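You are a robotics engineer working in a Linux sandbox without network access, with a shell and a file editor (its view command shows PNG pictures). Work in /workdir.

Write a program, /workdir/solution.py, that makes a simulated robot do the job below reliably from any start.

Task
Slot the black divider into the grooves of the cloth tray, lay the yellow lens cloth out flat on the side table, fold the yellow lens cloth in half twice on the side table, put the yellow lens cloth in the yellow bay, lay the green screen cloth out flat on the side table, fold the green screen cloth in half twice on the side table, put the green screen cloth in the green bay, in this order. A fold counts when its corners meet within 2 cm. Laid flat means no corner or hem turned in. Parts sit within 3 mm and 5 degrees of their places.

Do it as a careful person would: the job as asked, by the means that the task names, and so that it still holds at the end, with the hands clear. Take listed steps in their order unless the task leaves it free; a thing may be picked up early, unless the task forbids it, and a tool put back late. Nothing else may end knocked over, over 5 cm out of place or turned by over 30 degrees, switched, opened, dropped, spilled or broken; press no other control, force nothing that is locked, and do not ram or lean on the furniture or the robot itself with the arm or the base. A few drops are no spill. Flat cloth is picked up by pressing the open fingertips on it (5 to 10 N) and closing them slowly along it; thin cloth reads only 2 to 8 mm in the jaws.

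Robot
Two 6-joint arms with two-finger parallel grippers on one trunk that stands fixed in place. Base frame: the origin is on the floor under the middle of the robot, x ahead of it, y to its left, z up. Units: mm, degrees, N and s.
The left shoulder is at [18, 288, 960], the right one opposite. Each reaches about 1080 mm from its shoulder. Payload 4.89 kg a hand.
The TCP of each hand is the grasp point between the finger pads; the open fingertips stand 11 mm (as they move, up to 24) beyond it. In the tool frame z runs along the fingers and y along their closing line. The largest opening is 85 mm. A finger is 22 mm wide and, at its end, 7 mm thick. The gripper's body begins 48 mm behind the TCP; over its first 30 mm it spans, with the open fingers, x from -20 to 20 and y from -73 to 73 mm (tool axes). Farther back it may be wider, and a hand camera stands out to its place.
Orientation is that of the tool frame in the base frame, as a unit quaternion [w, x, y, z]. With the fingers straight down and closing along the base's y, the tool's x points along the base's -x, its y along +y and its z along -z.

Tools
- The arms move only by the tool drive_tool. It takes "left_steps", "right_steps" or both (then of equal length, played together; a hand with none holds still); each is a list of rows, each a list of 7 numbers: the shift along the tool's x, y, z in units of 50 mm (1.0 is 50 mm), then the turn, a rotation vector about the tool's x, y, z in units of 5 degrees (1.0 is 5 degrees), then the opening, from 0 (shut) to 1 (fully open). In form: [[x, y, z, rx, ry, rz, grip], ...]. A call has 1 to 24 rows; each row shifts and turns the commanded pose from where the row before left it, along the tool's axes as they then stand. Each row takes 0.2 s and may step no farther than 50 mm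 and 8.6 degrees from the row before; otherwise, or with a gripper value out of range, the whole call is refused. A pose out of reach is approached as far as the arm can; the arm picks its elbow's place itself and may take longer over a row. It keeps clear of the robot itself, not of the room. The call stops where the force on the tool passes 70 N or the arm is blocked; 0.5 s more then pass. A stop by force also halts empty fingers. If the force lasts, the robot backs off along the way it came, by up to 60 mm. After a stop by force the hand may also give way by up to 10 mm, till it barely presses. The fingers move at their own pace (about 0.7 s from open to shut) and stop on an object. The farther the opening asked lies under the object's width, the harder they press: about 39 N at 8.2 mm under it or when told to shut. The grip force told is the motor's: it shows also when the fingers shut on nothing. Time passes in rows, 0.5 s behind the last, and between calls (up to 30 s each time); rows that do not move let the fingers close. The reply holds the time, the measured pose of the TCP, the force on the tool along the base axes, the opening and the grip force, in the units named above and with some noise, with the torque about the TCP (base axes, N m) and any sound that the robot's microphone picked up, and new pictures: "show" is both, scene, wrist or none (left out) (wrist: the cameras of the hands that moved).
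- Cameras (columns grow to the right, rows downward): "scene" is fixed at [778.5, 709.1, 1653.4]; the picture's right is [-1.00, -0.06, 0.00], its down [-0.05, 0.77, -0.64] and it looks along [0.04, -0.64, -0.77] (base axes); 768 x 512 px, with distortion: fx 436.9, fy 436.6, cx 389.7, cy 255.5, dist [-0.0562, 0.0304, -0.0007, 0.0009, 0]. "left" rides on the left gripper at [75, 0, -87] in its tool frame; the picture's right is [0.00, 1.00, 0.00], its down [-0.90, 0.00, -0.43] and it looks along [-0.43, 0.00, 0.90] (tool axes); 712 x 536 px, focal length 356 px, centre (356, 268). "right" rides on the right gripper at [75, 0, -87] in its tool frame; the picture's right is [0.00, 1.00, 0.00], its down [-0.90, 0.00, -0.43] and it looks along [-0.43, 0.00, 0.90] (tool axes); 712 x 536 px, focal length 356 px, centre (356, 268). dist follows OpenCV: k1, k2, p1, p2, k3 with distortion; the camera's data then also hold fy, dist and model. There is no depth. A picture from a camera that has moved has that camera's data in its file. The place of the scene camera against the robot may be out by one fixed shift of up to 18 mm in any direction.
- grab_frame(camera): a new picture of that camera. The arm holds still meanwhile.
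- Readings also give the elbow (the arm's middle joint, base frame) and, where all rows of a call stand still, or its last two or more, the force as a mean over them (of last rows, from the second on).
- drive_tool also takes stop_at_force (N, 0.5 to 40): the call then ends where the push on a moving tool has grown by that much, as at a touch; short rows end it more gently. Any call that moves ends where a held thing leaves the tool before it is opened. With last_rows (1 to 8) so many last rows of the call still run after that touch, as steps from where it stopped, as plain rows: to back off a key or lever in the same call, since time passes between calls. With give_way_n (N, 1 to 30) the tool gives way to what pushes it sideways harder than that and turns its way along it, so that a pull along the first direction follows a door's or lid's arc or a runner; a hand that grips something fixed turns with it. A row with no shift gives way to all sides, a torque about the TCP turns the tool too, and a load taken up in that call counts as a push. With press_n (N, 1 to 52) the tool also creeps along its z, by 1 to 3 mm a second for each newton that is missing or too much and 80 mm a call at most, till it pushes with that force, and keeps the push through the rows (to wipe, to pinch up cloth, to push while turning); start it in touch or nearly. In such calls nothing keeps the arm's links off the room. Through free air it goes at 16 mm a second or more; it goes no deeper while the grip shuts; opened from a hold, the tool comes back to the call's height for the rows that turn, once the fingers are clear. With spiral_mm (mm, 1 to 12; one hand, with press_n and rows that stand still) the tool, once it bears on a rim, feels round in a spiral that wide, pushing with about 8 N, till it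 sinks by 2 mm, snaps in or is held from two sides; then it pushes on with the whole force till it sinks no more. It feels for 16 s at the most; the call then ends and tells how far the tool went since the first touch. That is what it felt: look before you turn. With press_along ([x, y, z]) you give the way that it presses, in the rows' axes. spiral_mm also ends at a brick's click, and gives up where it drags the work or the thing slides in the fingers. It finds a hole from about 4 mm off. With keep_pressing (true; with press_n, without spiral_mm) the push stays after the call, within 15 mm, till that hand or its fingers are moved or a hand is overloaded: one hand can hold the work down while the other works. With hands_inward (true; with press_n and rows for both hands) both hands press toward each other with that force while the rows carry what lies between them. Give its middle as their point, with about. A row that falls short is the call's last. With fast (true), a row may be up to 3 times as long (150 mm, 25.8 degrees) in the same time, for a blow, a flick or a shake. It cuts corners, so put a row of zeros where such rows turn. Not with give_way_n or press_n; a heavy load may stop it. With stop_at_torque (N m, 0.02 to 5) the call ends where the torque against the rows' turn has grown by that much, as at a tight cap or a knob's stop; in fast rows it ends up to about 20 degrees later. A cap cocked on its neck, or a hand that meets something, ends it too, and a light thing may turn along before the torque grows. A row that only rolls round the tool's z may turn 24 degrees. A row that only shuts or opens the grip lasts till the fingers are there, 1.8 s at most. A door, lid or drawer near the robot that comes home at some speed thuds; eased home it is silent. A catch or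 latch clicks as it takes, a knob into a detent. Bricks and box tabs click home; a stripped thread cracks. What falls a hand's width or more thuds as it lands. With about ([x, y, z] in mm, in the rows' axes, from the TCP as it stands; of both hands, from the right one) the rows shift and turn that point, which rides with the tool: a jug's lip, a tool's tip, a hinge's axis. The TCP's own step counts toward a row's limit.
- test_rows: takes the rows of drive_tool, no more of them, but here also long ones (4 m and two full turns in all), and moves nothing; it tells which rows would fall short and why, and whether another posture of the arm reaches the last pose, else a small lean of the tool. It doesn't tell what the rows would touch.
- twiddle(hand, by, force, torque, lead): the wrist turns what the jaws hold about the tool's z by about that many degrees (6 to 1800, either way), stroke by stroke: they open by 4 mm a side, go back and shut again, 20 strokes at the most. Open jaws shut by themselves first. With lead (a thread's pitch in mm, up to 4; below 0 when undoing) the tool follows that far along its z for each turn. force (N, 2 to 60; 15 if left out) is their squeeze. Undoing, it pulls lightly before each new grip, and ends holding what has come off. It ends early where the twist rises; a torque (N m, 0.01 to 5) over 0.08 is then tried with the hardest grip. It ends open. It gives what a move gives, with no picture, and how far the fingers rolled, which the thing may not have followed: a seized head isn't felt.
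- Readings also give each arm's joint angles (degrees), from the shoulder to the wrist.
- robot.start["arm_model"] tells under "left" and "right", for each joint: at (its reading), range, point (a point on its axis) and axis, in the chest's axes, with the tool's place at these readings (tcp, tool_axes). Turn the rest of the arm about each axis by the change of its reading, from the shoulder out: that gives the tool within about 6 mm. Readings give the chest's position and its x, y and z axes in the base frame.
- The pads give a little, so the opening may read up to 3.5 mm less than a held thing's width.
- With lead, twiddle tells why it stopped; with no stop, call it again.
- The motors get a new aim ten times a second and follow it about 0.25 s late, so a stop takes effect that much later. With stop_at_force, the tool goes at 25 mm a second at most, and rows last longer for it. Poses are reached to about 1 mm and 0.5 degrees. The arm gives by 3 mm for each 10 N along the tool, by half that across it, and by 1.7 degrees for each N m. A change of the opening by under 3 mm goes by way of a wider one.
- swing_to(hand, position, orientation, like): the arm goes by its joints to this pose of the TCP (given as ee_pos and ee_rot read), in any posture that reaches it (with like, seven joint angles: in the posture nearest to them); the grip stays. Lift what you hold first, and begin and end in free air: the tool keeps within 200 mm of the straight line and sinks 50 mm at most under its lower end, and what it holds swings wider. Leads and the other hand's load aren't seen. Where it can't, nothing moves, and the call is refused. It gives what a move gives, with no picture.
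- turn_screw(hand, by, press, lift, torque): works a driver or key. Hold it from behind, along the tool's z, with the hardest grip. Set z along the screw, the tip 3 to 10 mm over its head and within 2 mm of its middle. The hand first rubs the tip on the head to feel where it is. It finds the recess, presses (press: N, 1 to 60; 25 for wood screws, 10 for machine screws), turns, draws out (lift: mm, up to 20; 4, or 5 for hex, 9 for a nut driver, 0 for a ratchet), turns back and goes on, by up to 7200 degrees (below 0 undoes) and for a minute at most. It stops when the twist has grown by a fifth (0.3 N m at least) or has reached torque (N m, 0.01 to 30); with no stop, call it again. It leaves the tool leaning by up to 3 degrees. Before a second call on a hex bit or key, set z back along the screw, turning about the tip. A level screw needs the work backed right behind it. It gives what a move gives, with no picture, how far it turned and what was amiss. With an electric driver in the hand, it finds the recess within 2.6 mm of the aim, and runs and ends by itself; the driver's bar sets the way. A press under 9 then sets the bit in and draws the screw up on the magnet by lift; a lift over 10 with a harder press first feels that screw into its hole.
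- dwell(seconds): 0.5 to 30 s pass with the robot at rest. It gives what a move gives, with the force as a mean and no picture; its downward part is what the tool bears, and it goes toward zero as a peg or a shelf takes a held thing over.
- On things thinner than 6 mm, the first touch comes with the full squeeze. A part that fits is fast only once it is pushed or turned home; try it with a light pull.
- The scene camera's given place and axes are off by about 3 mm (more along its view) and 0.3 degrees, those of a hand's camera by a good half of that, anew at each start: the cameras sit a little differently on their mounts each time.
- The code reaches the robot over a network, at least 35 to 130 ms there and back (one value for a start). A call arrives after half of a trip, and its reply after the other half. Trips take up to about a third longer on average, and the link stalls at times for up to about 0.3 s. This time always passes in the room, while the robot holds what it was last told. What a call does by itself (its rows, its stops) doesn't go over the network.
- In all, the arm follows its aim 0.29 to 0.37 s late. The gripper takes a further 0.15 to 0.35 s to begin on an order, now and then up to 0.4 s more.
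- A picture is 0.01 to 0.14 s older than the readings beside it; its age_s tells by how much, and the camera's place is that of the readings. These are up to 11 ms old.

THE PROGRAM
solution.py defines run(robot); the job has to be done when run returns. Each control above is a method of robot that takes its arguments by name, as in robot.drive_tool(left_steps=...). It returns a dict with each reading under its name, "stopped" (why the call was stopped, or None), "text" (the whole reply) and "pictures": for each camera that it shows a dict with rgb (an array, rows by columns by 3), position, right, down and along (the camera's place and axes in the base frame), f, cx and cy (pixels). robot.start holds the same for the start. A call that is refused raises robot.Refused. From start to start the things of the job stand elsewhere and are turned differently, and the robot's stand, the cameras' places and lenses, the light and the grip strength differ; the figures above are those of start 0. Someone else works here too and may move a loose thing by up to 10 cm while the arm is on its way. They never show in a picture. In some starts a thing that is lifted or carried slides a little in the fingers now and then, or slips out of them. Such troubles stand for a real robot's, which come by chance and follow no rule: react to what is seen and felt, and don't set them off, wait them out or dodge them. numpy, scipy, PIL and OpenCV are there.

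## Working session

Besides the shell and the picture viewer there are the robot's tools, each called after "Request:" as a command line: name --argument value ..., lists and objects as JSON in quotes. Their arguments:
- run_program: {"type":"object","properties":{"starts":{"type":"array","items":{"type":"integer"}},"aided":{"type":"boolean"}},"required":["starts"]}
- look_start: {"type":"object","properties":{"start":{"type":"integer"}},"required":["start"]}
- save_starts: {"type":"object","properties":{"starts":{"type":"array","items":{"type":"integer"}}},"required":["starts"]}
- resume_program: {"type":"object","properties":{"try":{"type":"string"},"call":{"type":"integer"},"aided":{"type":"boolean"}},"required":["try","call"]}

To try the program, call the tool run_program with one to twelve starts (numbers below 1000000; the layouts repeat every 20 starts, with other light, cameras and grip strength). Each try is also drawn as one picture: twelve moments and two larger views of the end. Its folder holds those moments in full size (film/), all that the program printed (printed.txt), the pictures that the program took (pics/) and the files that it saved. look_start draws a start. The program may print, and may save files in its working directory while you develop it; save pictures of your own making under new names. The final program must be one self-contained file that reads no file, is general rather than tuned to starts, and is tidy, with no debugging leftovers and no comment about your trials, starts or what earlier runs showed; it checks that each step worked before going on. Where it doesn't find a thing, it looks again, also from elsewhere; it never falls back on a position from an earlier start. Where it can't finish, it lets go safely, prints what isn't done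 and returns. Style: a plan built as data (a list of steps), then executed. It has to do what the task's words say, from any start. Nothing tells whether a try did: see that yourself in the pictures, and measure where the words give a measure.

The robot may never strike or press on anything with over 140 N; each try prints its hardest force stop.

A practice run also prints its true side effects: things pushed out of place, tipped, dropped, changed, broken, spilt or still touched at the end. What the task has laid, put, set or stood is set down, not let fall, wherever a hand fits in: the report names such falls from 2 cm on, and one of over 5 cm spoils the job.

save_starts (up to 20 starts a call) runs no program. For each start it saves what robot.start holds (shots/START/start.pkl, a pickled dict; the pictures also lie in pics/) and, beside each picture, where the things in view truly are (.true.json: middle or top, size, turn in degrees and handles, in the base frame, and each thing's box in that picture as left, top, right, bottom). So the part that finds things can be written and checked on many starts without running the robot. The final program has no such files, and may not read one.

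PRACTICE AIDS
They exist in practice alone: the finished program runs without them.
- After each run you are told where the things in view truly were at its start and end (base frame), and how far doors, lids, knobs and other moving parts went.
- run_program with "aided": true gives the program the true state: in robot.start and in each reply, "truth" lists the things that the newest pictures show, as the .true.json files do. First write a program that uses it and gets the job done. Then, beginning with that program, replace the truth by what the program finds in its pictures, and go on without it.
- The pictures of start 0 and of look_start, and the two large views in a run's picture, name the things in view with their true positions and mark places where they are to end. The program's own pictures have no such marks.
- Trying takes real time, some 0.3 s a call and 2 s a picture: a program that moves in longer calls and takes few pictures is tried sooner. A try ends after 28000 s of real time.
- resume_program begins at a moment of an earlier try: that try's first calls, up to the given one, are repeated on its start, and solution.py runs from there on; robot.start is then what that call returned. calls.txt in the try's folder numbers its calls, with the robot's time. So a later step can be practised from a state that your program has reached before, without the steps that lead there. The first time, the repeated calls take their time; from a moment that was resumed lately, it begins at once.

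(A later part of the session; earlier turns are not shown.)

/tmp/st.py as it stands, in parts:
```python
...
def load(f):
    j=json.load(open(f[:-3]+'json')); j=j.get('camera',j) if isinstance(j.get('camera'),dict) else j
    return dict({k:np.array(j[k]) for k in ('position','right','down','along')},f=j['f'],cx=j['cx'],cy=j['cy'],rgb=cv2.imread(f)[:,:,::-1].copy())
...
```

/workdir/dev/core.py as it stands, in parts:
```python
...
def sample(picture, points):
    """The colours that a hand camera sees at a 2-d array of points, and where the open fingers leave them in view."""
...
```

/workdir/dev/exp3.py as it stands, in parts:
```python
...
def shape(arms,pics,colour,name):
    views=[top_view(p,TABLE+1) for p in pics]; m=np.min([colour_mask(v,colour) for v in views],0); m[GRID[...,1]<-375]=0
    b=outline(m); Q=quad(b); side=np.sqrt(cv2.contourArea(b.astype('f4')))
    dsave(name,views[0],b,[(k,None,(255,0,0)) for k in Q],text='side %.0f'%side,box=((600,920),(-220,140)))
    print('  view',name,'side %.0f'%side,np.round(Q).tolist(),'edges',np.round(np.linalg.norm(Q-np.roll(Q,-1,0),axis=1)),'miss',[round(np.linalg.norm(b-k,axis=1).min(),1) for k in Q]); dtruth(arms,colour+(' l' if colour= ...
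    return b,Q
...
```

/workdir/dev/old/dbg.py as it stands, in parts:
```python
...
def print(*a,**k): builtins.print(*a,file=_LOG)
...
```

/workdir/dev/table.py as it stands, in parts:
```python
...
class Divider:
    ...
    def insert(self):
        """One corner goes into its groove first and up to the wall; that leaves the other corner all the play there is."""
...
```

```bash
cd /workdir; cat dev/halves.py; cat dev/acc.py; cat dev/grid.py; cat dev/f1s.py; ls runs | tail -14; ls runs/028_start835 | head -80
```

```text
import sys,glob,re,cv2,numpy as np
# halves.py batch tagletter kind out
items=[]
for d in sorted(glob.glob('runs/%s_*'%sys.argv[1])):
    tag=None;L=open(d+'/log.txt').read().split('\n')
    for i,l in enumerate(L):
        if l.startswith('VARY '+sys.argv[2]): tag=l[5:]
        p=l.split()
        if tag and p[:1]==['view'] and p[2]==sys.argv[3]:
            g=next((re.findall(r', ([\d.]+)\)',x)[0] for x in (L[i:i+22] if p[2]=='half' else L[i:i-12:-1]) if x.startswith('PINCH fold_across')),'')
            items.append((tag,d[-3:],g,glob.glob(d+'/%s_%s*'%(p[1],p[2]))[0])); tag=None
items.sort(); ims=[]
for t,s,g,f in items:
    im=cv2.imread(f); im=im[:,10:320] if sys.argv[3]=='half' else im[:,110:330]
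    cv2.putText(im,'%s %s %s g%s'%(t,s,f.split('/')[-1][:3],g),(4,14),0,.45,(0,0,0),1); ims.append(im)
n=1600//ims[0].shape[1]; ims+=[ims[0]*0]*(-len(ims)%n)
cv2.imwrite(sys.argv[4],np.vstack([np.hstack(ims[i:i+n]) for i in range(0,len(ims),n)]))
import glob,re,sys,cv2,pickle,numpy as np
sys.path.insert(0,'.'); from solution import *
H=[];Q=[]
for d in sorted(glob.glob('runs/%s_*'%sys.argv[1])):
    L=[l for l in open(d+'/log.txt') if l.startswith(('STEP','  view'))]
    for i,l in enumerate(L[:-1]):
        for kind,nxt,out,h in (('half','again',H,3.5),('quarter','put',Q,7)):
            if ' %s side'%kind in l and L[i-1].startswith('STEP fold') and L[i+1].startswith('STEP') and nxt in L[i+1] and (kind=='quarter')==('again' in L[i-1]):
                n=l.split()[1][1:]; p=pickle.load(open('%s/v%s_%s.pkl'%(d,n,kind),'rb'))
                mid=np.array(eval(re.search(r'mid (\[.*?\])',l).group(1))); w=140 if kind=='half' else 76; s=1.25 if kind=='half' else 1.5
                a,b=np.meshgrid(np.arange(76,-76,-1/s),np.arange(w,-w,-1/s),indexing='ij')
                im=sample(p['pictures'][0],np.dstack([mid[0]+a,mid[1]+b,np.full(a.shape,p['z']+h)]))[0][:,:,::-1].astype(np.float32)
                im=np.clip(im+1.5*(im-cv2.GaussianBlur(im,(0,0),6)),0,255).astype(np.uint8).copy()
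                cv2.putText(im,d[-3:]+'/'+n,(2,12),0,.45,(200,0,0),1); out.append(im)
for name,T,c in (('a',H,5),('b',Q,8)):
    while len(T)%c: T.append(T[0]*0)
    cv2.imwrite('/tmp/%s.png'%name,np.vstack([np.hstack(T[i:i+c]) for i in range(0,len(T),c)]))
import sys,cv2,numpy as np,os
# grid.py out cols scale files...
out,cols,sc=sys.argv[1],int(sys.argv[2]),float(sys.argv[3]); ims=[]
for f in sys.argv[4:]:
    im=cv2.imread(f)
    if im is None: continue
    im=cv2.resize(im,None,fx=sc,fy=sc,interpolation=cv2.INTER_AREA if sc<1 else cv2.INTER_CUBIC)
    cv2.putText(im,os.path.basename(f)[:-4],(4,16),0,0.5,(0,0,0),3);cv2.putText(im,os.path.basename(f)[:-4],(4,16),0,0.5,(255,255,255),1); ims.append(im)
H=max(i.shape[0] for i in ims);W=max(i.shape[1] for i in ims)
rows=(len(ims)+cols-1)//cols; G=np.zeros((rows*H,cols*W,3),np.uint8)
for k,im in enumerate(ims): G[k//cols*H:k//cols*H+im.shape[0],k%cols*W:k%cols*W+im.shape[1]]=im
cv2.imwrite(out,G)
import glob,re,sys,numpy as np
R=[]
for d in sorted(sum([glob.glob('/workdir/runs/%s_*'%b) for b in sys.argv[1:]],[])):
    L=open(d+'/log.txt').read().split('\n')
    for i,l in enumerate(L):
        if l.startswith('PINCH fold_toward'):
            seg=L[i:i+20]; v=[x for x in seg if ' half side' in x]; c=[x for x in seg if x.startswith('#')]
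            if not v or len(c)<4: continue
            prev=[x for x in L[:i] if ' look side' in x][-1]
            P=lambda x:[np.array(eval(a)) for a in re.findall(r'\] (\[.*?\]) e',x)]; F=lambda x:[np.array(eval(a)) for a in re.findall(r'F(\[.*?\])',x)]
            try:
                t=[(F(x)[1][1]-F(x)[0][1])/2 for x in (c[0],c[1])]; w=[P(x)[0][1]-P(x)[1][1] for x in (L[i-1],c[1])]
            except IndexError: continue
            s=eval(re.search(r'sides (\[.*?\])',v[0]).group(1)); m=lambda x:np.array(eval(re.search(r'mid (\[.*?\])',x).group(1)))
            dm=m(v[0])-m(prev); cr=float(re.search(r'crease [\d.]+ ([\d.]+)',v[0]).group(1)); tag=' '.join(x[5:] for x in L[i-6:i+8] if x.startswith('VARY F'))
            bad=max(s[0],s[2])>126 or min(s[0],s[2])<115
            R.append((t[1],'%s %s %s T%.1f %.1f w%d %d %s dm %s c%.0f %s'%(tag,d[-3:],v[0].split()[1],*t,*w,s,dm,cr,'BAD' if bad else '')))
for t,x in sorted(R): print(x)
026_start831
027_start820
028_start832
028_start833
028_start834
028_start835
028_start836
028_start837
028_start838
028_start839
028_start840
028_start841
028_start842
028_start843
calls.txt
d01_look_835.png
d02_peek_835.png
d03_look_835.png
d04_look_835.png
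d05_look_835.png
d06_look_835.png
d07_look_835.png
d08_look_835.png
d09_look_835.png
d10_openl_835.jpg
d11_openr_835.jpg
d12_half_835.png
d13_look_835.png
d14_peek_835.png
d15_peek_835.png
d16_peek_835.png
d17_look_835.png
d18_peek_835.png
d19_look_835.png
d20_look_835.png
d21_look_835.png
d22_look_835.png
d23_openl_835.jpg
d24_openr_835.jpg
d25_half_835.png
d26_look_835.png
d27_peek_835.png
d28_peek_835.png
d29_peek_835.png
d30_look_835.png
d31_peek_835.png
d32_peek_835.png
d33_look_835.png
d34_openl_835.jpg
d35_openr_835.jpg
d36_half_835.png
d37_look_835.png
d38_look_835.png
d39_peek_835.png
d40_peek_835.png
d41_look_835.png
d42_peek_835.png
d43_peek_835.png
d44_look_835.png
d45_peek_835.png
d46_peek_835.png
d47_look_835.png
d48_look_835.png
d49_openl_835.jpg
d50_openr_835.jpg
film
film.png
log.txt
pics
printed.txt
solution.py
v04_look.pkl
v05_look.pkl
v06_look.pkl
v07_look.pkl
v08_look.pkl
v09_look.pkl
v12_half.pkl
v19_look.pkl
v20_look.pkl
v21_look.pkl
v22_look.pkl
v25_half.pkl
v33_look.pkl
v36_half.pkl
v47_look.pkl
v48_look.pkl
```

```bash
cd /workdir; python dev/f1s.py 028; python dev/f1s.py 026
```

```text
F0 833 d53 T0.0 -1.1 w189 204 [124, 248, 120, 241] dm [-65.   9.] c3 
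F0 833 d10 T-0.6 -0.8 w189 214 [126, 248, 120, 240] dm [-67.  -2.] c6 
F2 840 d34 T-0.7 -0.6 w191 213 [120, 246, 123, 237] dm [-60.   3.] c2 
F2 832 d13 T0.5 -0.5 w183 219 [124, 253, 125, 244] dm [-71.   2.] c3 
F2 836 d60 T-0.4 -0.5 w190 217 [117, 244, 119, 238] dm [-59.   1.] c2 
F2 834 d35 T0.7 -0.4 w189 219 [126, 249, 122, 237] dm [-65.  -1.] c6 
F1 834 d51 T0.6 -0.3 w185 214 [118, 242, 119, 242] dm [-59.  -2.] c4 
F2 832 d25 T0.8 -0.3 w189 220 [124, 254, 118, 245] dm [-62.  -7.] c7 
F2 833 d37 T0.3 -0.3 w191 216 [117, 246, 122, 240] dm [-63.   1.] c3 
F1 835 d12 T-0.1 -0.2 w193 219 [129, 247, 118, 244] dm [-64.   5.] c2 BAD
F1 843 d06 T-0.6 -0.2 w192 217 [121, 239, 122, 244] dm [-77.  23.] c2 
F0 841 d52 T0.2 -0.2 w192 209 [117, 247, 123, 238] dm [-57.  -2.] c2 
F2 834 d12 T-0.7 -0.2 w197 217 [121, 248, 119, 247] dm [-62.   3.] c2 
F1 835 d36 T0.3 -0.1 w184 213 [119, 246, 118, 234] dm [-61.   1.] c3 
F2 836 d07 T0.1 -0.1 w189 215 [122, 246, 121, 237] dm [-70.  -5.] c2 
F1 838 d46 T0.3 0.0 w188 205 [125, 250, 122, 238] dm [-65.  14.] c2 
F1 841 d21 T0.0 0.0 w189 210 [123, 251, 117, 238] dm [-55.  -8.] c3 
F2 832 d50 T-0.3 0.0 w188 219 [120, 250, 121, 240] dm [-59.   0.] c2 
F0 841 d10 T-0.1 0.0 w190 217 [126, 250, 120, 242] dm [-64.  -3.] c3 
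F0 841 d72 T-0.2 0.0 w190 215 [118, 244, 120, 244] dm [-63.   9.] c1 
F0 837 d31 T-0.0 0.1 w190 213 [131, 252, 118, 243] dm [-56.   7.] c3 BAD
F0 840 d51 T-0.4 0.1 w181 207 [122, 249, 122, 238] dm [-62.   2.] c11 
F2 836 d34 T0.0 0.1 w183 214 [120, 246, 123, 237] dm [-66.  -5.] c2 
F2 843 d44 T0.8 0.1 w185 219 [117, 241, 119, 242] dm [-62.   4.] c2 
F0 838 d29 T-0.1 0.1 w192 212 [124, 252, 121, 237] dm [-60.   5.] c2 
F2 842 d24 T-0.1 0.1 w183 213 [125, 245, 120, 243] dm [-64.   9.] c2 
F0 838 d09 T-0.3 0.2 w181 207 [121, 245, 129, 240] dm [-73.   4.] c3 BAD
F1 843 d28 T0.0 0.2 w192 218 [122, 247, 119, 244] dm [-84.  34.] c1 
F0 840 d09 T0.1 0.2 w176 216 [120, 244, 119, 243] dm [-62.   3.] c1 
F0 838 d57 T0.5 0.3 w192 211 [125, 242, 126, 243] dm [-74.   2.] c5 
F2 842 d09 T0.6 0.3 w187 217 [118, 245, 119, 239] dm [-60.   2.] c1 
F2 836 d75 T0.8 0.3 w181 204 [125, 245, 120, 236] dm [-67.   8.] c3 
F1 835 d25 T0.6 0.3 w186 217 [117, 242, 127, 244] dm [-66.  -7.] c5 BAD
F2 843 d63 T0.3 0.3 w186 214 [116, 243, 118, 240] dm [-64.   1.] c5 
F1 837 d11 T0.4 0.5 w194 214 [126, 252, 120, 243] dm [-62.  -5.] c6 
F1 838 d17 T-0.2 0.5 w186 215 [128, 249, 117, 237] dm [-64.   2.] c4 BAD
F1 842 d33 T0.5 0.6 w187 210 [113, 247, 125, 236] dm [-65.   0.] c7 BAD
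F1 841 d33 T-0.2 0.8 w194 215 [121, 248, 121, 242] dm [-63.  -8.] c7 
 831 d58 T0.3 -0.8 w184 183 [111, 246, 123, 242] dm [-64. -14.] c9 BAD
 827 d27 T-0.2 -0.4 w185 184 [123, 246, 121, 240] dm [-60.   3.] c7 
 829 d39 T-0.1 -0.4 w191 190 [117, 249, 123, 240] dm [-67. -11.] c2 
 822 d19 T0.1 -0.3 w182 191 [134, 247, 130, 244] dm [-75.   0.] c1 BAD
 820 d29 T0.1 -0.3 w185 193 [119, 249, 122, 242] dm [-59.   9.] c2 
 820 d57 T-0.1 -0.3 w192 190 [127, 247, 115, 247] dm [-76.   7.] c9 BAD
 823 d07 T0.1 -0.3 w188 190 [124, 251, 125, 243] dm [-71.   3.] c2 
 821 d08 T1.1 -0.2 w184 190 [124, 250, 124, 240] dm [-64.  -4.] c1 
 820 d07 T0.0 -0.1 w189 191 [120, 251, 121, 244] dm [-62.   5.] c1 
 831 d34 T0.0 -0.1 w185 188 [120, 248, 120, 245] dm [-63.  -5.] c2 
 823 d17 T-0.2 -0.1 w184 187 [124, 251, 121, 244] dm [-61.  11.] c1 
 826 d31 T0.3 -0.1 w186 188 [120, 246, 125, 241] dm [-63.   2.] c7 
 829 d21 T0.5 -0.0 w185 185 [120, 241, 120, 245] dm [-67.  -7.] c5 
 830 d36 T-0.7 0.0 w190 186 [116, 242, 118, 241] dm [-61.  -2.] c2 
 831 d50 T0.1 0.0 w189 187 [119, 250, 139, 242] dm [-80.   3.] c2 BAD
 820 d45 T1.0 0.0 w184 189 [123, 256, 122, 237] dm [-70.   4.] c4 
 824 d38 T-0.5 0.1 w188 189 [120, 246, 119, 239] dm [-59.   4.] c1 
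 825 d13 T-0.7 0.1 w190 187 [122, 250, 120, 243] dm [-64.   1.] c1 
 821 d25 T0.2 0.1 w183 188 [127, 246, 108, 240] dm [-72.   0.] c3 BAD
 823 d36 T-0.1 0.1 w180 176 [112, 240, 126, 239] dm [-61.  -7.] c8 BAD
 822 d28 T0.2 0.1 w195 188 [114, 246, 131, 248] dm [-73.  -5.] c7 BAD
 824 d24 T0.1 0.1 w189 190 [121, 247, 121, 240] dm [-59.  -2.] c1 
 827 d05 T0.7 0.1 w183 182 [124, 253, 122, 238] dm [-61.   1.] c6 
 831 d05 T-0.1 0.1 w182 190 [123, 249, 123, 244] dm [-62.   0.] c2 
 830 d10 T-0.1 0.2 w190 185 [118, 245, 123, 237] dm [-61.   0.] c1 
 824 d07 T-0.2 0.2 w193 190 [119, 250, 122, 243] dm [-61.  -1.] c1 
 828 d05 T-0.1 0.2 w195 192 [109, 245, 133, 242] dm [-76.   8.] c9 BAD
 826 d13 T-0.2 0.4 w190 186 [126, 247, 122, 244] dm [-68. -12.] c6 
 826 d51 T0.0 0.4 w183 186 [121, 247, 134, 244] dm [-87.  19.] c7 BAD
 825 d49 T0.2 0.5 w189 189 [127, 249, 119, 245] dm [-68.   3.] c1 BAD
 826 d27 T0.7 0.5 w187 187 [114, 244, 134, 248] dm [-77.  11.] c2 BAD
 822 d34 T-0.3 0.6 w187 187 [124, 250, 120, 241] dm [-63.  -2.] c1 
 823 d58 T-0.5 0.6 w191 191 [117, 257, 124, 243] dm [-65.  -2.] c6 
 828 d17 T0.2 0.7 w189 190 [123, 250, 122, 243] dm [-66.   1.] c2 
 825 d33 T-0.4 0.8 w184 192 [122, 246, 119, 249] dm [-70.  -5.] c1 
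 830 d25 T0.1 0.8 w191 185 [118, 246, 130, 236] dm [-82. -11.] c2 BAD
 831 d18 T0.6 0.8 w183 188 [120, 244, 120, 250] dm [-63.  -5.] c2 
 823 d25 T1.4 2.0 w186 189 [105, 250, 107, 246] dm [-77.   9.] c16 BAD
 820 d18 T2.4 4.3 w188 190 [124, 250, 100, 243] dm [-94.  35.] c3 BAD
```

```bash
cd /workdir; python dev/halves.py 028 F half /tmp/h.png; python dev/halves.py 028 G quarter /tmp/q.png; grep -n "STEP\|SETBACK\|VARY\|view" runs/028_start835/log.txt | tail -90 | head -30; tail -3 runs/028_start835/printed.txt
```

```text
339:  view d27 peek side 140 sides [145, 266, 111, 174] miss [56.5, 27.2, 12.8, 26.1] stray 47.6 crease 3.7 6.7 mid [757.0, 27.0] flaws [np.float64(2.7), np.float64(4.1), np.float64(6.8), np.float64(7.1)]
353:  view d28 peek side 185 sides [191, 253, 110, 241] miss [24.8, 16.8, 25.3, 3.6] stray 20.8 crease 3.7 10.8 mid [809.0, -49.0] flaws [0.0, np.float64(4.1), 4.9, np.float64(6.0)]
367:  view d29 peek side 172 sides [213, 396, 108, 189] miss [1.0, 3.6, 58.5, 0.5] stray 25.7 crease 3.5 8.8 mid [814.0, -66.0] flaws [0.6, 2.6, np.float64(4.7), np.float64(4.9)]
382:  view d30 look side 190 sides [240, 243, 201, 243] miss [5.9, 8.7, 0.3, 112.6] stray 88.8 crease 3.3 6.5 mid [792.0, -58.0] flaws [0.0, np.float64(3.1), np.float64(3.1), np.float64(7.1)]
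383:STEP lay the yellow cloth out flat 13 clk 644
392:  view d31 peek side 190 sides [155, 315, 127, 333] miss [26.7, 74.5, 45.9, 15.8] stray 55.1 crease 2.9 6.8 mid [758.0, -111.0] flaws [np.float64(4.5), 5.0, np.float64(5.6), 5.6]
407:  view d32 peek side 172 sides [375, 17, 218, 268] miss [38.7, 9.8, 19.7, 0.9] stray 17.3 crease 1.7 4.7 mid [798.0, -108.0] flaws [np.float64(2.7), np.float64(2.8), np.float64(4.7), np.float64(23.1)]
422:  view d33 look side 237 sides [242, 235, 232, 241] miss [5.3, 6.9, 1.1, 1.6] stray 6.3 crease 1.2 2.3 mid [752.0, -80.0] flaws [0.0, np.float64(0.1), 1.6, np.float64(1.6)]
423:STEP fold the yellow cloth in half 2 clk 722
432:VARY F1
437:  view d36 half side 169 sides [119, 246, 118, 234] miss [2.4, 0.7, 3.7, 2.2] stray 4.6 crease 1.1 2.6 mid [691.0, -79.0] flaws [0.0, 0.0, np.float64(0.2), np.float64(3.2)]
439:  view d37 look side 168 sides [118, 246, 116, 240] miss [2.8, 0.9, 5.5, 0.2] stray 4.8 crease 1.0 2.6 mid [691.0, -82.0] flaws [0.0, 0.0, 1.9, 2.7]
440:STEP lay the yellow cloth out flat 14 clk 749
452:  view d38 look side 170 sides [117, 246, 117, 253] miss [3.1, 2.4, 3.7, 9.5] stray 8.2 crease 1.1 4.2 mid [818.0, -79.0] flaws [0.0, np.float64(0.9), 3.0, np.float64(8.5)]
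453:STEP lay the yellow cloth out flat 15 clk 771
462:  view d39 peek side 142 sides [129, 256, 98, 193] miss [37.7, 4.3, 24.9, 13.0] stray 25.3 crease 4.3 10.1 mid [788.0, -163.0] flaws [np.float64(5.1), np.float64(5.8), np.float64(7.9), np.float64(9.7)]
476:  view d40 peek side 141 sides [120, 259, 119, 159] miss [8.0, 30.0, 23.1, 10.5] stray 29.4 crease 4.9 9.5 mid [826.0, -58.0] flaws [0.7, np.float64(2.2), np.float64(8.6), 8.7]
491:  view d41 look side 137 sides [115, 272, 103, 160] miss [2.0, 12.6, 12.1, 1.5] stray 25.1 crease 3.1 5.7 mid [840.0, -37.0] flaws [np.float64(1.4), np.float64(1.7), np.float64(2.1), np.float64(7.7)]
492:STEP lay the yellow cloth out flat 16 clk 843
501:  view d42 peek side 147 sides [94, 202, 120, 265] miss [25.8, 1.4, 24.5, 21.7] stray 21.1 crease 4.2 10.8 mid [758.0, -150.0] flaws [np.float64(5.3), np.float64(7.0), np.float64(7.2), np.float64(7.5)]
515:  view d43 peek side 190 sides [112, 244, 195, 242] miss [3.1, 17.9, 8.4, 6.8] stray 14.7 crease 3.8 9.2 mid [793.0, -89.0] flaws [0.2, 1.5, np.float64(7.1), np.float64(10.8)]
530:  view d44 look side 203 sides [239, 196, 230, 156] miss [6.2, 5.9, 6.8, 2.9] stray 24.5 crease 1.7 3.5 mid [777.0, -64.0] flaws [np.float64(0.2), np.float64(0.5), np.float64(1.9), np.float64(5.4)]
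531:STEP lay the yellow cloth out flat 17 clk 916
540:  view d45 peek side 167 sides [109, 265, 146, 358] miss [26.5, 22.0, 14.3, 44.5] stray 21.5 crease 7.5 11.6 mid [764.0, -111.0] flaws [1.0, np.float64(3.1), np.float64(5.6), np.float64(5.8)]
555:  view d46 peek side 173 sides [377, 205, 6, 287] miss [51.3, 5.2, 8.3, 3.1] stray 14.7 crease 1.5 4.0 mid [798.0, -117.0] flaws [np.float64(0.3), np.float64(3.7), np.float64(3.8), np.float64(9.6)]
570:  view d47 look side 240 sides [243, 243, 237, 240] miss [5.9, 3.8, 0.3, 8.4] stray 6.3 crease 0.8 2.4 mid [754.0, -73.0] flaws [0.0, np.float64(0.3), np.float64(0.5), np.float64(2.9)]
571:STEP lay the yellow cloth out flat 18 clk 995
578:  view d48 look side 240 sides [242, 242, 236, 241] miss [5.6, 3.3, 0.6, 2.5] stray 4.4 crease 0.9 1.3 mid [753.0, -73.0] flaws [0.0, np.float64(0.3), np.float64(0.5), np.float64(0.5)]
579:STEP fold the yellow cloth in half 3 clk 1010
588:VARY F2
Not done: lay the yellow cloth out flat; fold the yellow cloth in half; fold the yellow cloth in half again; put the yellow cloth in the yellow bay; lay the green cloth out flat; fold the green cloth in half; fold the green cloth in half again; put the green cloth in the green bayTraceback (most recent call last):
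  File "/workdir/dev/halves.py", line 11, in <module>
    items.append((tag,d[-3:],g,glob.glob(d+'/%s_%s*'%(p[1],p[2]))[0])); tag=None
                               ~~~~~~~~~~~~~~~~~~~~~~~~~~~~~~~~~~^^^
IndexError: list index out of range
```

View /tmp/h.png

```text
The path /tmp/h.png does not exist. Please provide a valid path.
```

View /tmp/q.png

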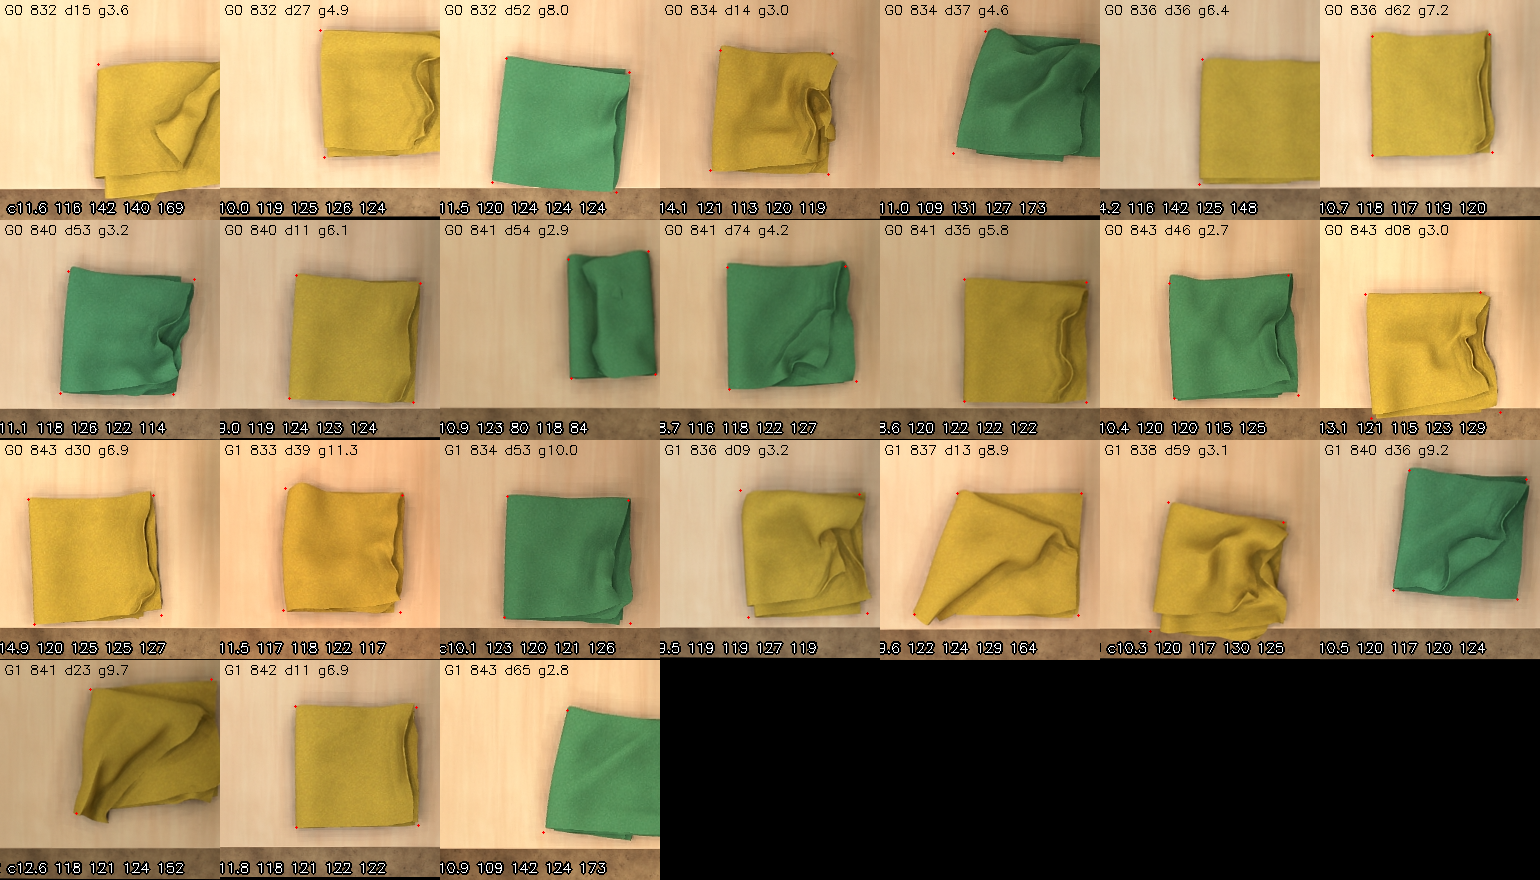

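```bash
cd /workdir; cat > dev/tiles.py <<'E'
import sys,glob,re,cv2,numpy as np
# tiles.py batch half|quarter out  -- first view after each fold
items=[]
for d in sorted(glob.glob('runs/%s_*'%sys.argv[1])):
    L=open(d+'/log.txt').read().split('\n'); tag=None
    key='PINCH fold_toward' if sys.argv[2]=='half' else 'PINCH fold_across'
    for i,l in enumerate(L):
        if l.startswith(key): tag=' '.join(x[5:] for x in L[i-6:i+8] if x.startswith('VARY'))+' '+' '.join(re.findall(r', ([\d.]+)\)',l))
        p=l.split()
        if tag and p[:1]==['view'] and p[2]==sys.argv[2]:
            f=glob.glob(d+'/%s_%s*'%(p[1],p[2]))
            nxt=next((x for x in L[i:] if x.startswith('STEP')),'')
            ok=('again' in nxt) if sys.argv[2]=='half' else ('put the' in nxt)
            if f: items.append((tag,d[-3:],ok,f[0]))
            tag=None
items.sort(key=lambda t:t[0][:2].strip() if t[0][0]!=' ' else ''); ims=[]
for t,s,ok,f in items:
    im=cv2.imread(f); im=(im[:,10:320] if sys.argv[2]=='half' else im[:,110:330]).copy()
    cv2.putText(im,'%s %s %s'%(s,f.split('/')[-1][:3],t),(4,14),0,.45,(0,110,0) if ok else (0,0,200),1); ims.append(im)
n=1600//ims[0].shape[1]; ims+=[ims[0]*0]*(-len(ims)%n)
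cv2.imwrite(sys.argv[3],np.vstack([np.hstack(ims[i:i+n]) for i in range(0,len(ims),n)]))
E
python dev/tiles.py 026 quarter /tmp/q.png; python dev/tiles.py 028 half /tmp/h.png; sed -n 579,600p runs/028_start835/log.txt | cut -c1-260; python dev/grid.py /tmp/o.png 3 0.7 runs/028_start835/d49* runs/028_start835/d50* runs/028_start835/d34* runs/028_start835/d35* $(ls runs/028_start842/d*open* | tail -2)
```

```text
STEP fold the yellow cloth in half 3 clk 1010
#394 t2542 clk 1013.5 L[9] [866, 39, 766] e4 F[0.3, -0.2, 0.2] g46.7 R[9] [858, -186, 768] e2 F[1.1, 0.6, -0.5] g45.9
#395 t2544 clk 1014.8 L[3] [866, 39, 763] e6 F[-1.4, 3.1, 5.9] g47.1 R[3] [859, -186, 763] e5 F[-0.8, -2.2, 7.3] g47.0
#396 t2552 clk 1017.9 L[12] [850, 23, 765] e21 F[1.2, 0.7, 6.3] g2.2 R[12] [843, -169, 765] e25 F[0.7, -1.1, 7.0] g2.1
#397 t2555 clk 1019.2 L[3] [849, 23, 781] e4 F[-0.1, 0.4, -1.0] g2.2 R[3] [841, -168, 781] e5 F[0.3, 0.3, 1.4] g2.1
PINCH fold_toward [('l', 2.2, 2.2), ('r', 2.1, 2.1)]
#398 t2568 clk 1023.1 L[16] [679, 21, 813] e2 F[0.6, 0.3, 0.6] g2.2 R[16] [668, -167, 815] e3 F[-0.6, -0.5, 0.5] g2.1
  slid [-1.9  2.3]
  slid [-0.9  2. ]
VARY F2
#399 t2578 clk 1026.3 L[11] [645, 37, 769] e2 F[-0.4, 0.0, 0.0] g2.2 R[11] [631, -180, 769] e2 F[-1.0, 0.6, 0.1] g2.1
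#400 t2584 clk 1028.2 L[1] [645, 37, 769] e1 F[-0.1, -0.4, -0.3] g14.3 R[1] [631, -180, 769] e2 F[-0.3, -0.2, 0.3] g14.1
#401 t2595 clk 1030.5 L[7] [619, 68, 840] e2 F[-0.3, -0.8, -0.1] g14.3 R[7] [603, -207, 838] e2 F[0.3, 0.8, 1.0] g14.1
#402 t2614 clk 1035.2 L[20] [618, 275, 1021] e3 F[0.1, -0.3, -0.6] g14.3 R[20] [709, -66, 925] e1 F[-0.2, 0.4, -0.4] g85.2
  view none half
#403 t2627 clk 1037.8 L[9] [752, 45, 1074] e1 F[0.5, 0.3, 0.2] g84.9 R[9] [751, -177, 1072] e2 F[0.6, -0.3, -0.8] g85.2
#404 t2631 clk 1040.2 L[6] [693, 187, 1156] e5 F[-0.2, 0.4, 0.6] g84.9 R[6] [692, -188, 1156] e3 F[0.7, 0.2, -0.9] g85.2
#405 t2636 clk 1042.4 L[6] [758, 322, 1173] e3 F[-0.6, -1.0, 0.1] g84.9 R[6] [759, -319, 1173] e2 F[-0.3, 0.1, 0.2] g85.2
#406 t2640 clk 1044.9 L[8] [642, 120, 1135] e2 F[0.2, 0.4, -0.5] g84.9 R[8] [641, -122, 1135] e2 F[0.6, -0.6, -0.4] g85.2
#407 t2645 clk 1047.0 L[6] [720, 251, 1212] e2 F[-0.4, -0.2, -0.1] g84.9 R[6] [720, -252, 1216] e3 F[-0.6, 0.4, 0.2] g85.2
  view none look
STEP lay the yellow cloth out flat 19 clk 1047
```

View /tmp/q.png

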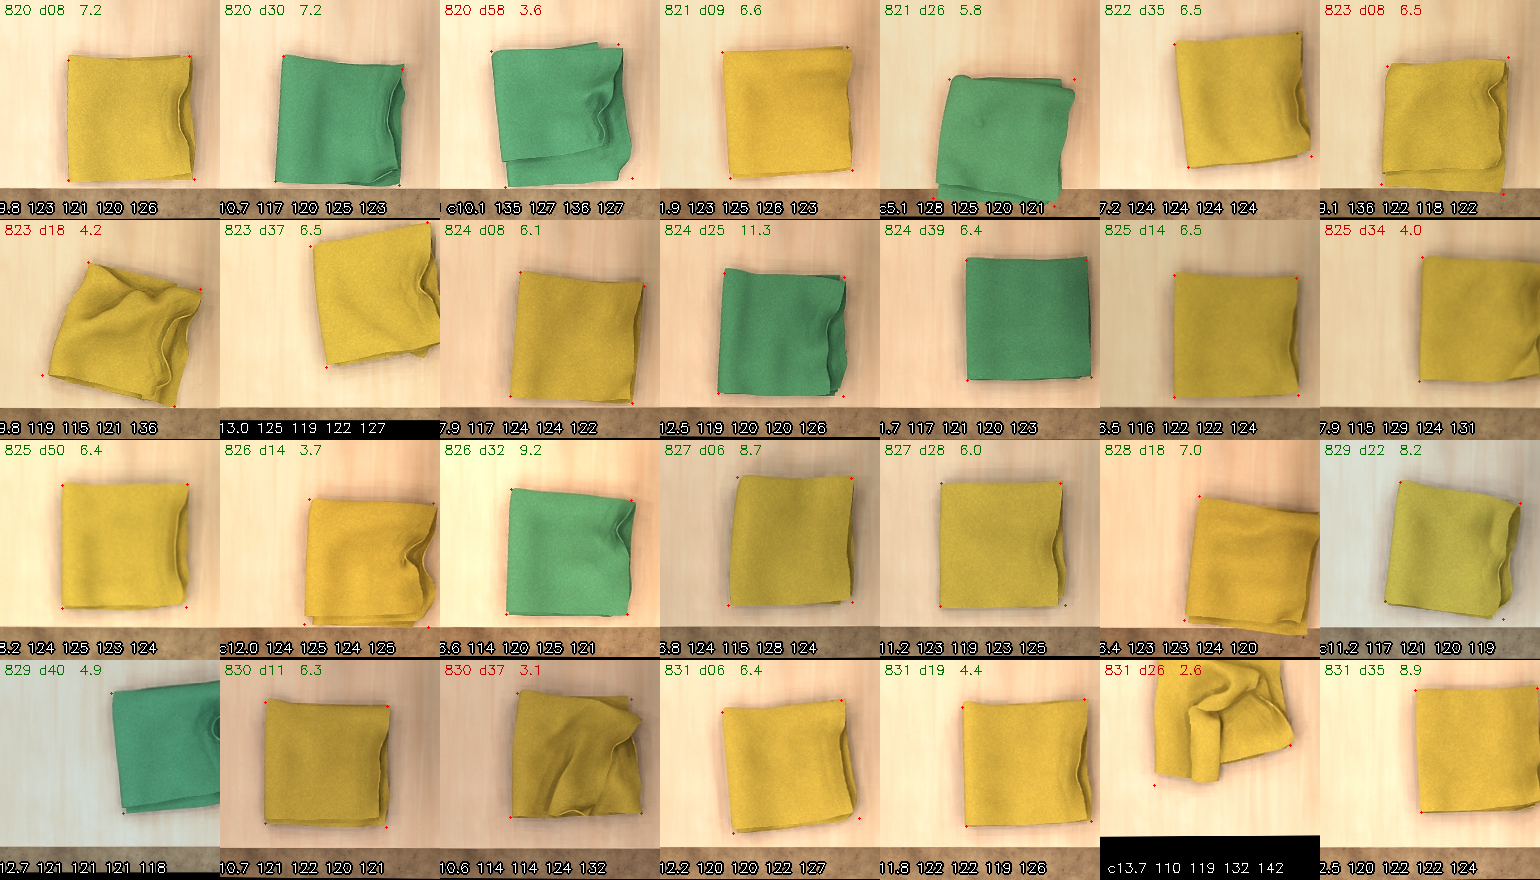

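View /tmp/o.png

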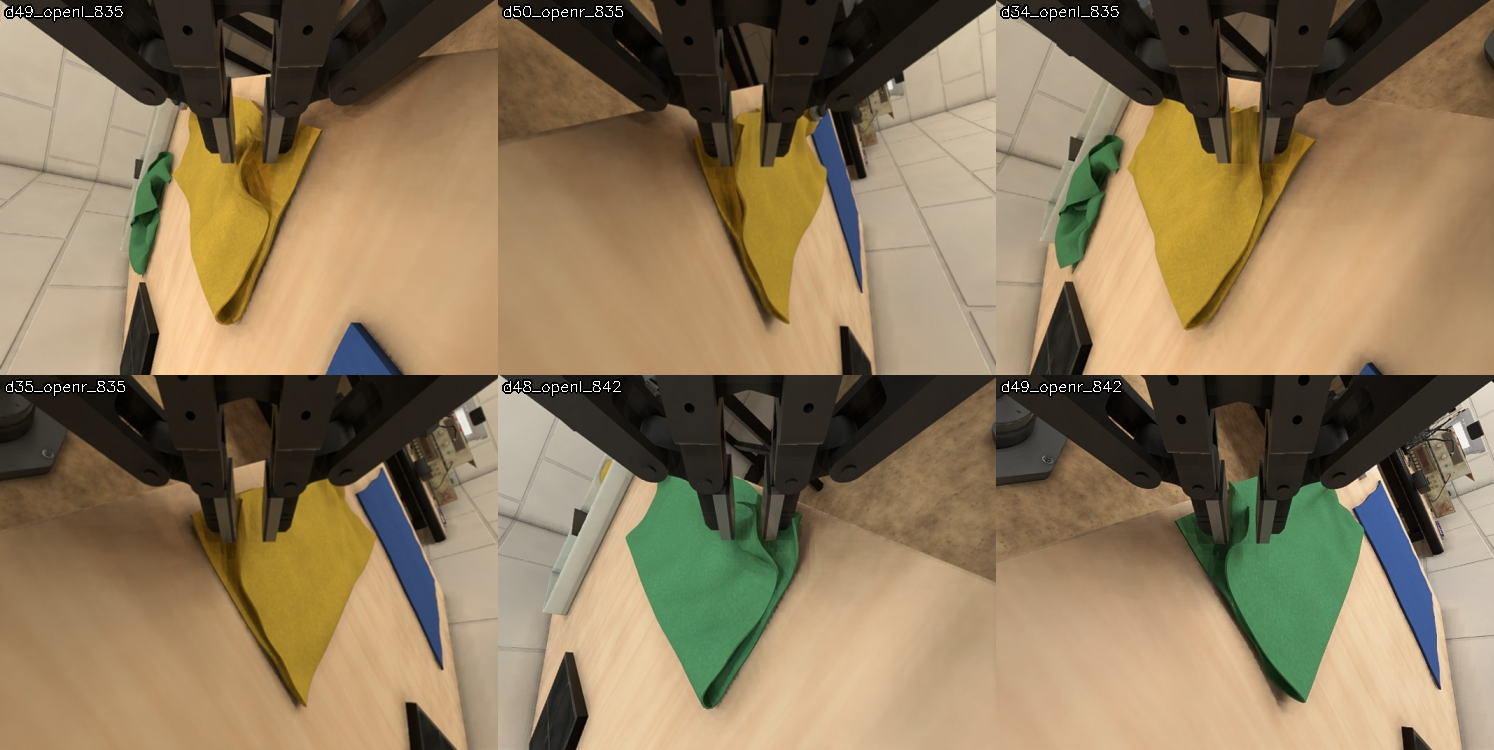

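```bash
cd /workdir; cat > dev/g2.py <<'E'
import sys,glob,re,cv2,pickle,numpy as np
sys.path.insert(0,'.'); from solution import *
items=[]
for d in sorted(sum([glob.glob('runs/%s_*'%b) for b in sys.argv[2:]],[])):
    L=open(d+'/log.txt').read().split('\n')
    for i,l in enumerate(L):
        if l.startswith('PINCH fold_across'):
            g=float(re.findall(r', ([\d.]+)\)',l)[0]); v=next(x for x in L[i::-1] if ' half side' in x); n=v.split()[1][1:]
            p=pickle.load(open('%s/v%s_half.pkl'%(d,n),'rb')); mid=np.array(eval(re.search(r'mid (\[.*?\])',v).group(1)))+(0,85); s=1.5
            a,b=np.meshgrid(np.arange(72,-72,-1/s),np.arange(52,-52,-1/s),indexing='ij')
            im=sample(p['pictures'][0],np.dstack([mid[0]+a,mid[1]+b,np.full(a.shape,p['z']+3.5)]))[0][:,:,::-1].astype(np.float32)
            im=np.clip(im+1.5*(im-cv2.GaussianBlur(im,(0,0),6)),0,255).astype(np.uint8).copy()
            cv2.putText(im,'%s/%s %s%.1f'%(d[-3:],n,l.split("'")[1],g),(2,12),0,.45,(200,0,0),1); items.append((g,im))
            print(g,d[-3:],n,' | '.join(re.sub(r'.*[LR]\[\d+\] (\[.*?\]) e\d+ (F.*?\]) g([\d.]+).*',r'\1 \2 \3',x.split(' R[')[0] if l.split("'")[1]=='l' else x) for x in L[i-3:i-1]))
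items.sort(key=lambda t:t[0]); T=[t[1] for t in items]; c=10
while len(T)%c: T.append(T[0]*0)
cv2.imwrite(sys.argv[1],np.vstack([np.hstack(T[i:i+c]) for i in range(0,len(T),c)]))
E
python dev/g2.py /tmp/g.png 026 028 | sort -n
```

```text
2.6 831 25 [732, 34, 763] F[-1.6, 0.2, 8.3] 46.8 | [736, 11, 766] F[-1.0, 1.7, 6.4] 5.3
2.7 843 44 [680, 42, 763] F[-1.7, -0.7, 5.1] 46.4 | [681, 20, 766] F[0.0, 2.1, 8.3] 6.6
2.8 843 63 [709, 27, 763] F[-0.6, -0.2, 4.1] 46.3 | [707, 5, 766] F[0.9, 2.4, 7.8] 6.8
2.9 841 52 [703, 24, 763] F[-0.8, 0.6, 5.2] 46.3 | [704, 1, 766] F[0.5, 1.5, 5.8] 2.9
3.0 834 12 [701, 60, 762] F[-3.7, 0.3, 9.4] 47.2 | [700, 37, 766] F[-0.2, 1.9, 7.1] 3.0
3.0 843 06 [659, 66, 763] F[-2.4, -1.0, 3.3] 46.5 | [660, 44, 766] F[-0.4, 1.2, 5.6] 3.0
3.1 830 36 [697, 32, 763] F[-2.7, 0.2, 6.5] 46.5 | [699, 10, 766] F[-0.9, 2.3, 6.5] 3.1
3.1 838 57 [686, 48, 762] F[-2.4, 0.2, 8.3] 46.8 | [684, 26, 766] F[-0.3, 1.6, 6.0] 3.1
3.2 836 07 [676, 24, 763] F[-1.7, 0.5, 3.9] 46.4 | [678, 2, 766] F[-0.1, 1.2, 5.0] 4.4
3.2 840 51 [690, 48, 762] F[-0.4, 1.0, 5.8] 46.0 | [690, 26, 766] F[-0.5, 2.0, 6.0] 4.4
3.6 820 57 [680, 67, 763] F[-1.4, 0.1, 6.9] 46.3 | [682, 45, 766] F[-0.1, 2.3, 6.5] 4.4
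3.6 832 13 [671, 47, 762] F[-1.2, 0.6, 7.2] 46.8 | [671, 24, 766] F[0.9, 2.0, 8.4] 3.6
3.7 826 13 [675, 28, 763] F[-1.8, 1.1, 8.8] 47.2 | [676, 5, 766] F[1.2, 2.3, 5.9] 4.2
4.0 825 33 [695, 17, 763] F[-2.3, 0.2, 5.4] 46.4 | [696, -6, 766] F[-0.1, 1.8, 7.5] 7.5
4.2 823 17 [716, 61, 763] F[-2.6, 1.6, 9.0] 46.9 | [713, 38, 766] F[0.5, 2.4, 7.3] 7.7
4.2 841 72 [685, 44, 763] F[-0.6, -0.1, 6.2] 46.5 | [686, 22, 766] F[-0.6, 1.5, 6.4] 4.7
4.4 831 18 [689, 38, 763] F[-2.2, 0.2, 7.8] 46.7 | [691, 15, 766] F[0.1, 1.6, 5.4] 4.8
4.6 834 35 [715, 30, 763] F[-0.8, 0.9, 2.7] 46.3 | [714, 8, 766] F[0.8, 1.3, 4.9] 6.5
4.9 829 39 [688, -1, 763] F[-2.9, 0.3, 5.5] 46.4 | [691, -24, 766] F[-0.2, 2.2, 6.2] 7.6
4.9 832 25 [696, 10, 762] F[-2.1, -0.1, 6.6] 46.8 | [698, -13, 766] F[0.6, 1.9, 7.2] 5.8
5.8 821 25 [680, 52, 762] F[-2.3, 0.7, 8.0] 46.6 | [678, 30, 766] F[0.7, 1.9, 6.8] 6.6
5.8 841 33 [679, 25, 763] F[-1.9, -0.1, 6.2] 46.2 | [679, 2, 766] F[0.9, 0.9, 5.9] 6.8
6.0 827 27 [697, 51, 763] F[-2.1, 0.4, 5.8] 46.8 | [697, 28, 765] F[0.3, 1.8, 6.8] 6.0
6.1 824 07 [686, 43, 762] F[-1.5, 1.0, 5.7] 46.4 | [687, 20, 766] F[0.1, 0.8, 8.3] 7.0
6.1 840 09 [682, 44, 763] F[-0.3, -1.3, 5.1] 46.6 | [683, 21, 766] F[-0.1, 1.8, 7.2] 6.1
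6.3 830 10 [699, 65, 762] F[-2.0, 0.3, 6.4] 46.7 | [700, 42, 766] F[-0.2, 1.9, 8.1] 6.3
6.4 824 38 [693, 26, 763] F[-2.5, -0.2, 6.5] 46.7 | [694, 4, 766] F[0.0, 1.7, 6.5] 7.0
6.4 825 49 [688, 56, 763] F[-1.7, 0.7, 6.9] 46.5 | [689, 33, 766] F[-0.4, 2.1, 6.6] 7.8
6.4 831 05 [675, 48, 763] F[-1.1, 0.2, 8.5] 46.9 | [677, 26, 766] F[-0.2, 1.8, 8.1] 6.4
6.4 836 34 [676, 44, 762] F[-2.2, 0.0, 8.4] 46.9 | [677, 20, 766] F[0.8, 1.2, 5.0] 6.4
6.5 822 34 [681, 38, 763] F[-2.1, 0.3, 8.8] 47.1 | [684, 16, 766] F[-0.5, 1.8, 6.2] 6.5
6.5 823 07 [670, 52, 763] F[-3.0, 0.8, 8.5] 46.8 | [671, 30, 766] F[-0.5, 1.7, 7.3] 6.8
6.5 823 36 [694, 4, 763] F[-1.3, -0.6, 6.1] 46.4 | [699, -17, 766] F[0.4, 1.7, 6.0] 7.7
6.5 825 13 [683, 45, 763] F[-1.9, -0.2, 8.2] 46.6 | [683, 22, 766] F[0.4, 2.2, 6.8] 6.5
6.6 821 08 [676, 46, 763] F[-0.9, 0.1, 6.1] 46.0 | [678, 24, 766] F[-0.3, 1.9, 8.4] 6.9
6.9 842 09 [687, 40, 762] F[-1.9, -0.1, 7.5] 47.0 | [688, 18, 766] F[0.1, 2.3, 7.3] 6.9
6.9 843 28 [671, 88, 762] F[-2.9, 0.6, 7.9] 47.4 | [672, 64, 766] F[-1.1, 1.8, 6.4] 8.4
7.0 828 17 [689, 22, 763] F[-2.3, 1.5, 8.4] 46.9 | [687, 0, 766] F[0.5, 1.4, 6.9] 7.9
7.2 820 07 [676, 50, 763] F[-2.3, 0.7, 8.6] 46.3 | [678, 27, 766] F[-0.5, 1.4, 7.0] 7.2
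7.2 820 29 [688, 66, 762] F[-2.1, 0.6, 7.7] 46.3 | [688, 44, 766] F[0.1, 1.4, 6.4] 7.2
7.2 836 60 [702, 60, 762] F[-1.6, -1.1, 6.4] 46.9 | [702, 38, 766] F[0.4, 2.5, 7.5] 7.2
8.0 832 50 [692, 50, 763] F[-0.6, -0.9, 5.8] 46.4 | [689, 28, 766] F[0.6, 0.7, 5.4] 8.5
8.2 829 21 [706, 46, 762] F[-2.5, 0.7, 9.0] 46.8 | [704, 23, 766] F[-0.3, 2.9, 7.0] 8.6
8.7 827 05 [695, 43, 762] F[-1.9, 1.1, 9.0] 47.5 | [696, 21, 766] F[1.1, 1.8, 7.1] 8.7
8.9 831 34 [699, 15, 763] F[-1.5, 0.4, 8.5] 46.8 | [700, -7, 766] F[0.2, 1.3, 5.4] 9.9
8.9 837 11 [690, 32, 762] F[-1.8, 1.2, 7.5] 46.8 | [689, 10, 766] F[-0.1, 2.3, 7.4] 8.9
9.2 826 31 [691, 49, 762] F[-2.6, 1.3, 9.9] 47.2 | [691, 25, 766] F[-0.6, 1.5, 4.9] 9.4
9.2 840 34 [708, 27, 762] F[-1.8, -0.2, 6.6] 46.7 | [708, 5, 766] F[0.3, 0.9, 7.2] 9.2
9.7 841 21 [701, 10, 763] F[-1.5, -0.1, 7.4] 46.6 | [703, -13, 765] F[-0.2, 1.4, 7.5] 9.7
10.0 834 51 [684, 43, 762] F[-2.6, 0.4, 10.4] 47.1 | [684, 20, 766] F[1.2, 0.8, 6.6] 10.0
11.3 824 24 [684, 48, 763] F[-2.5, 1.4, 8.2] 46.9 | [685, 24, 765] F[-0.9, 1.4, 6.3] 11.3
11.3 833 37 [690, 53, 763] F[-0.5, 1.1, 5.7] 46.7 | [689, 30, 765] F[1.0, 2.4, 7.7] 11.3
```

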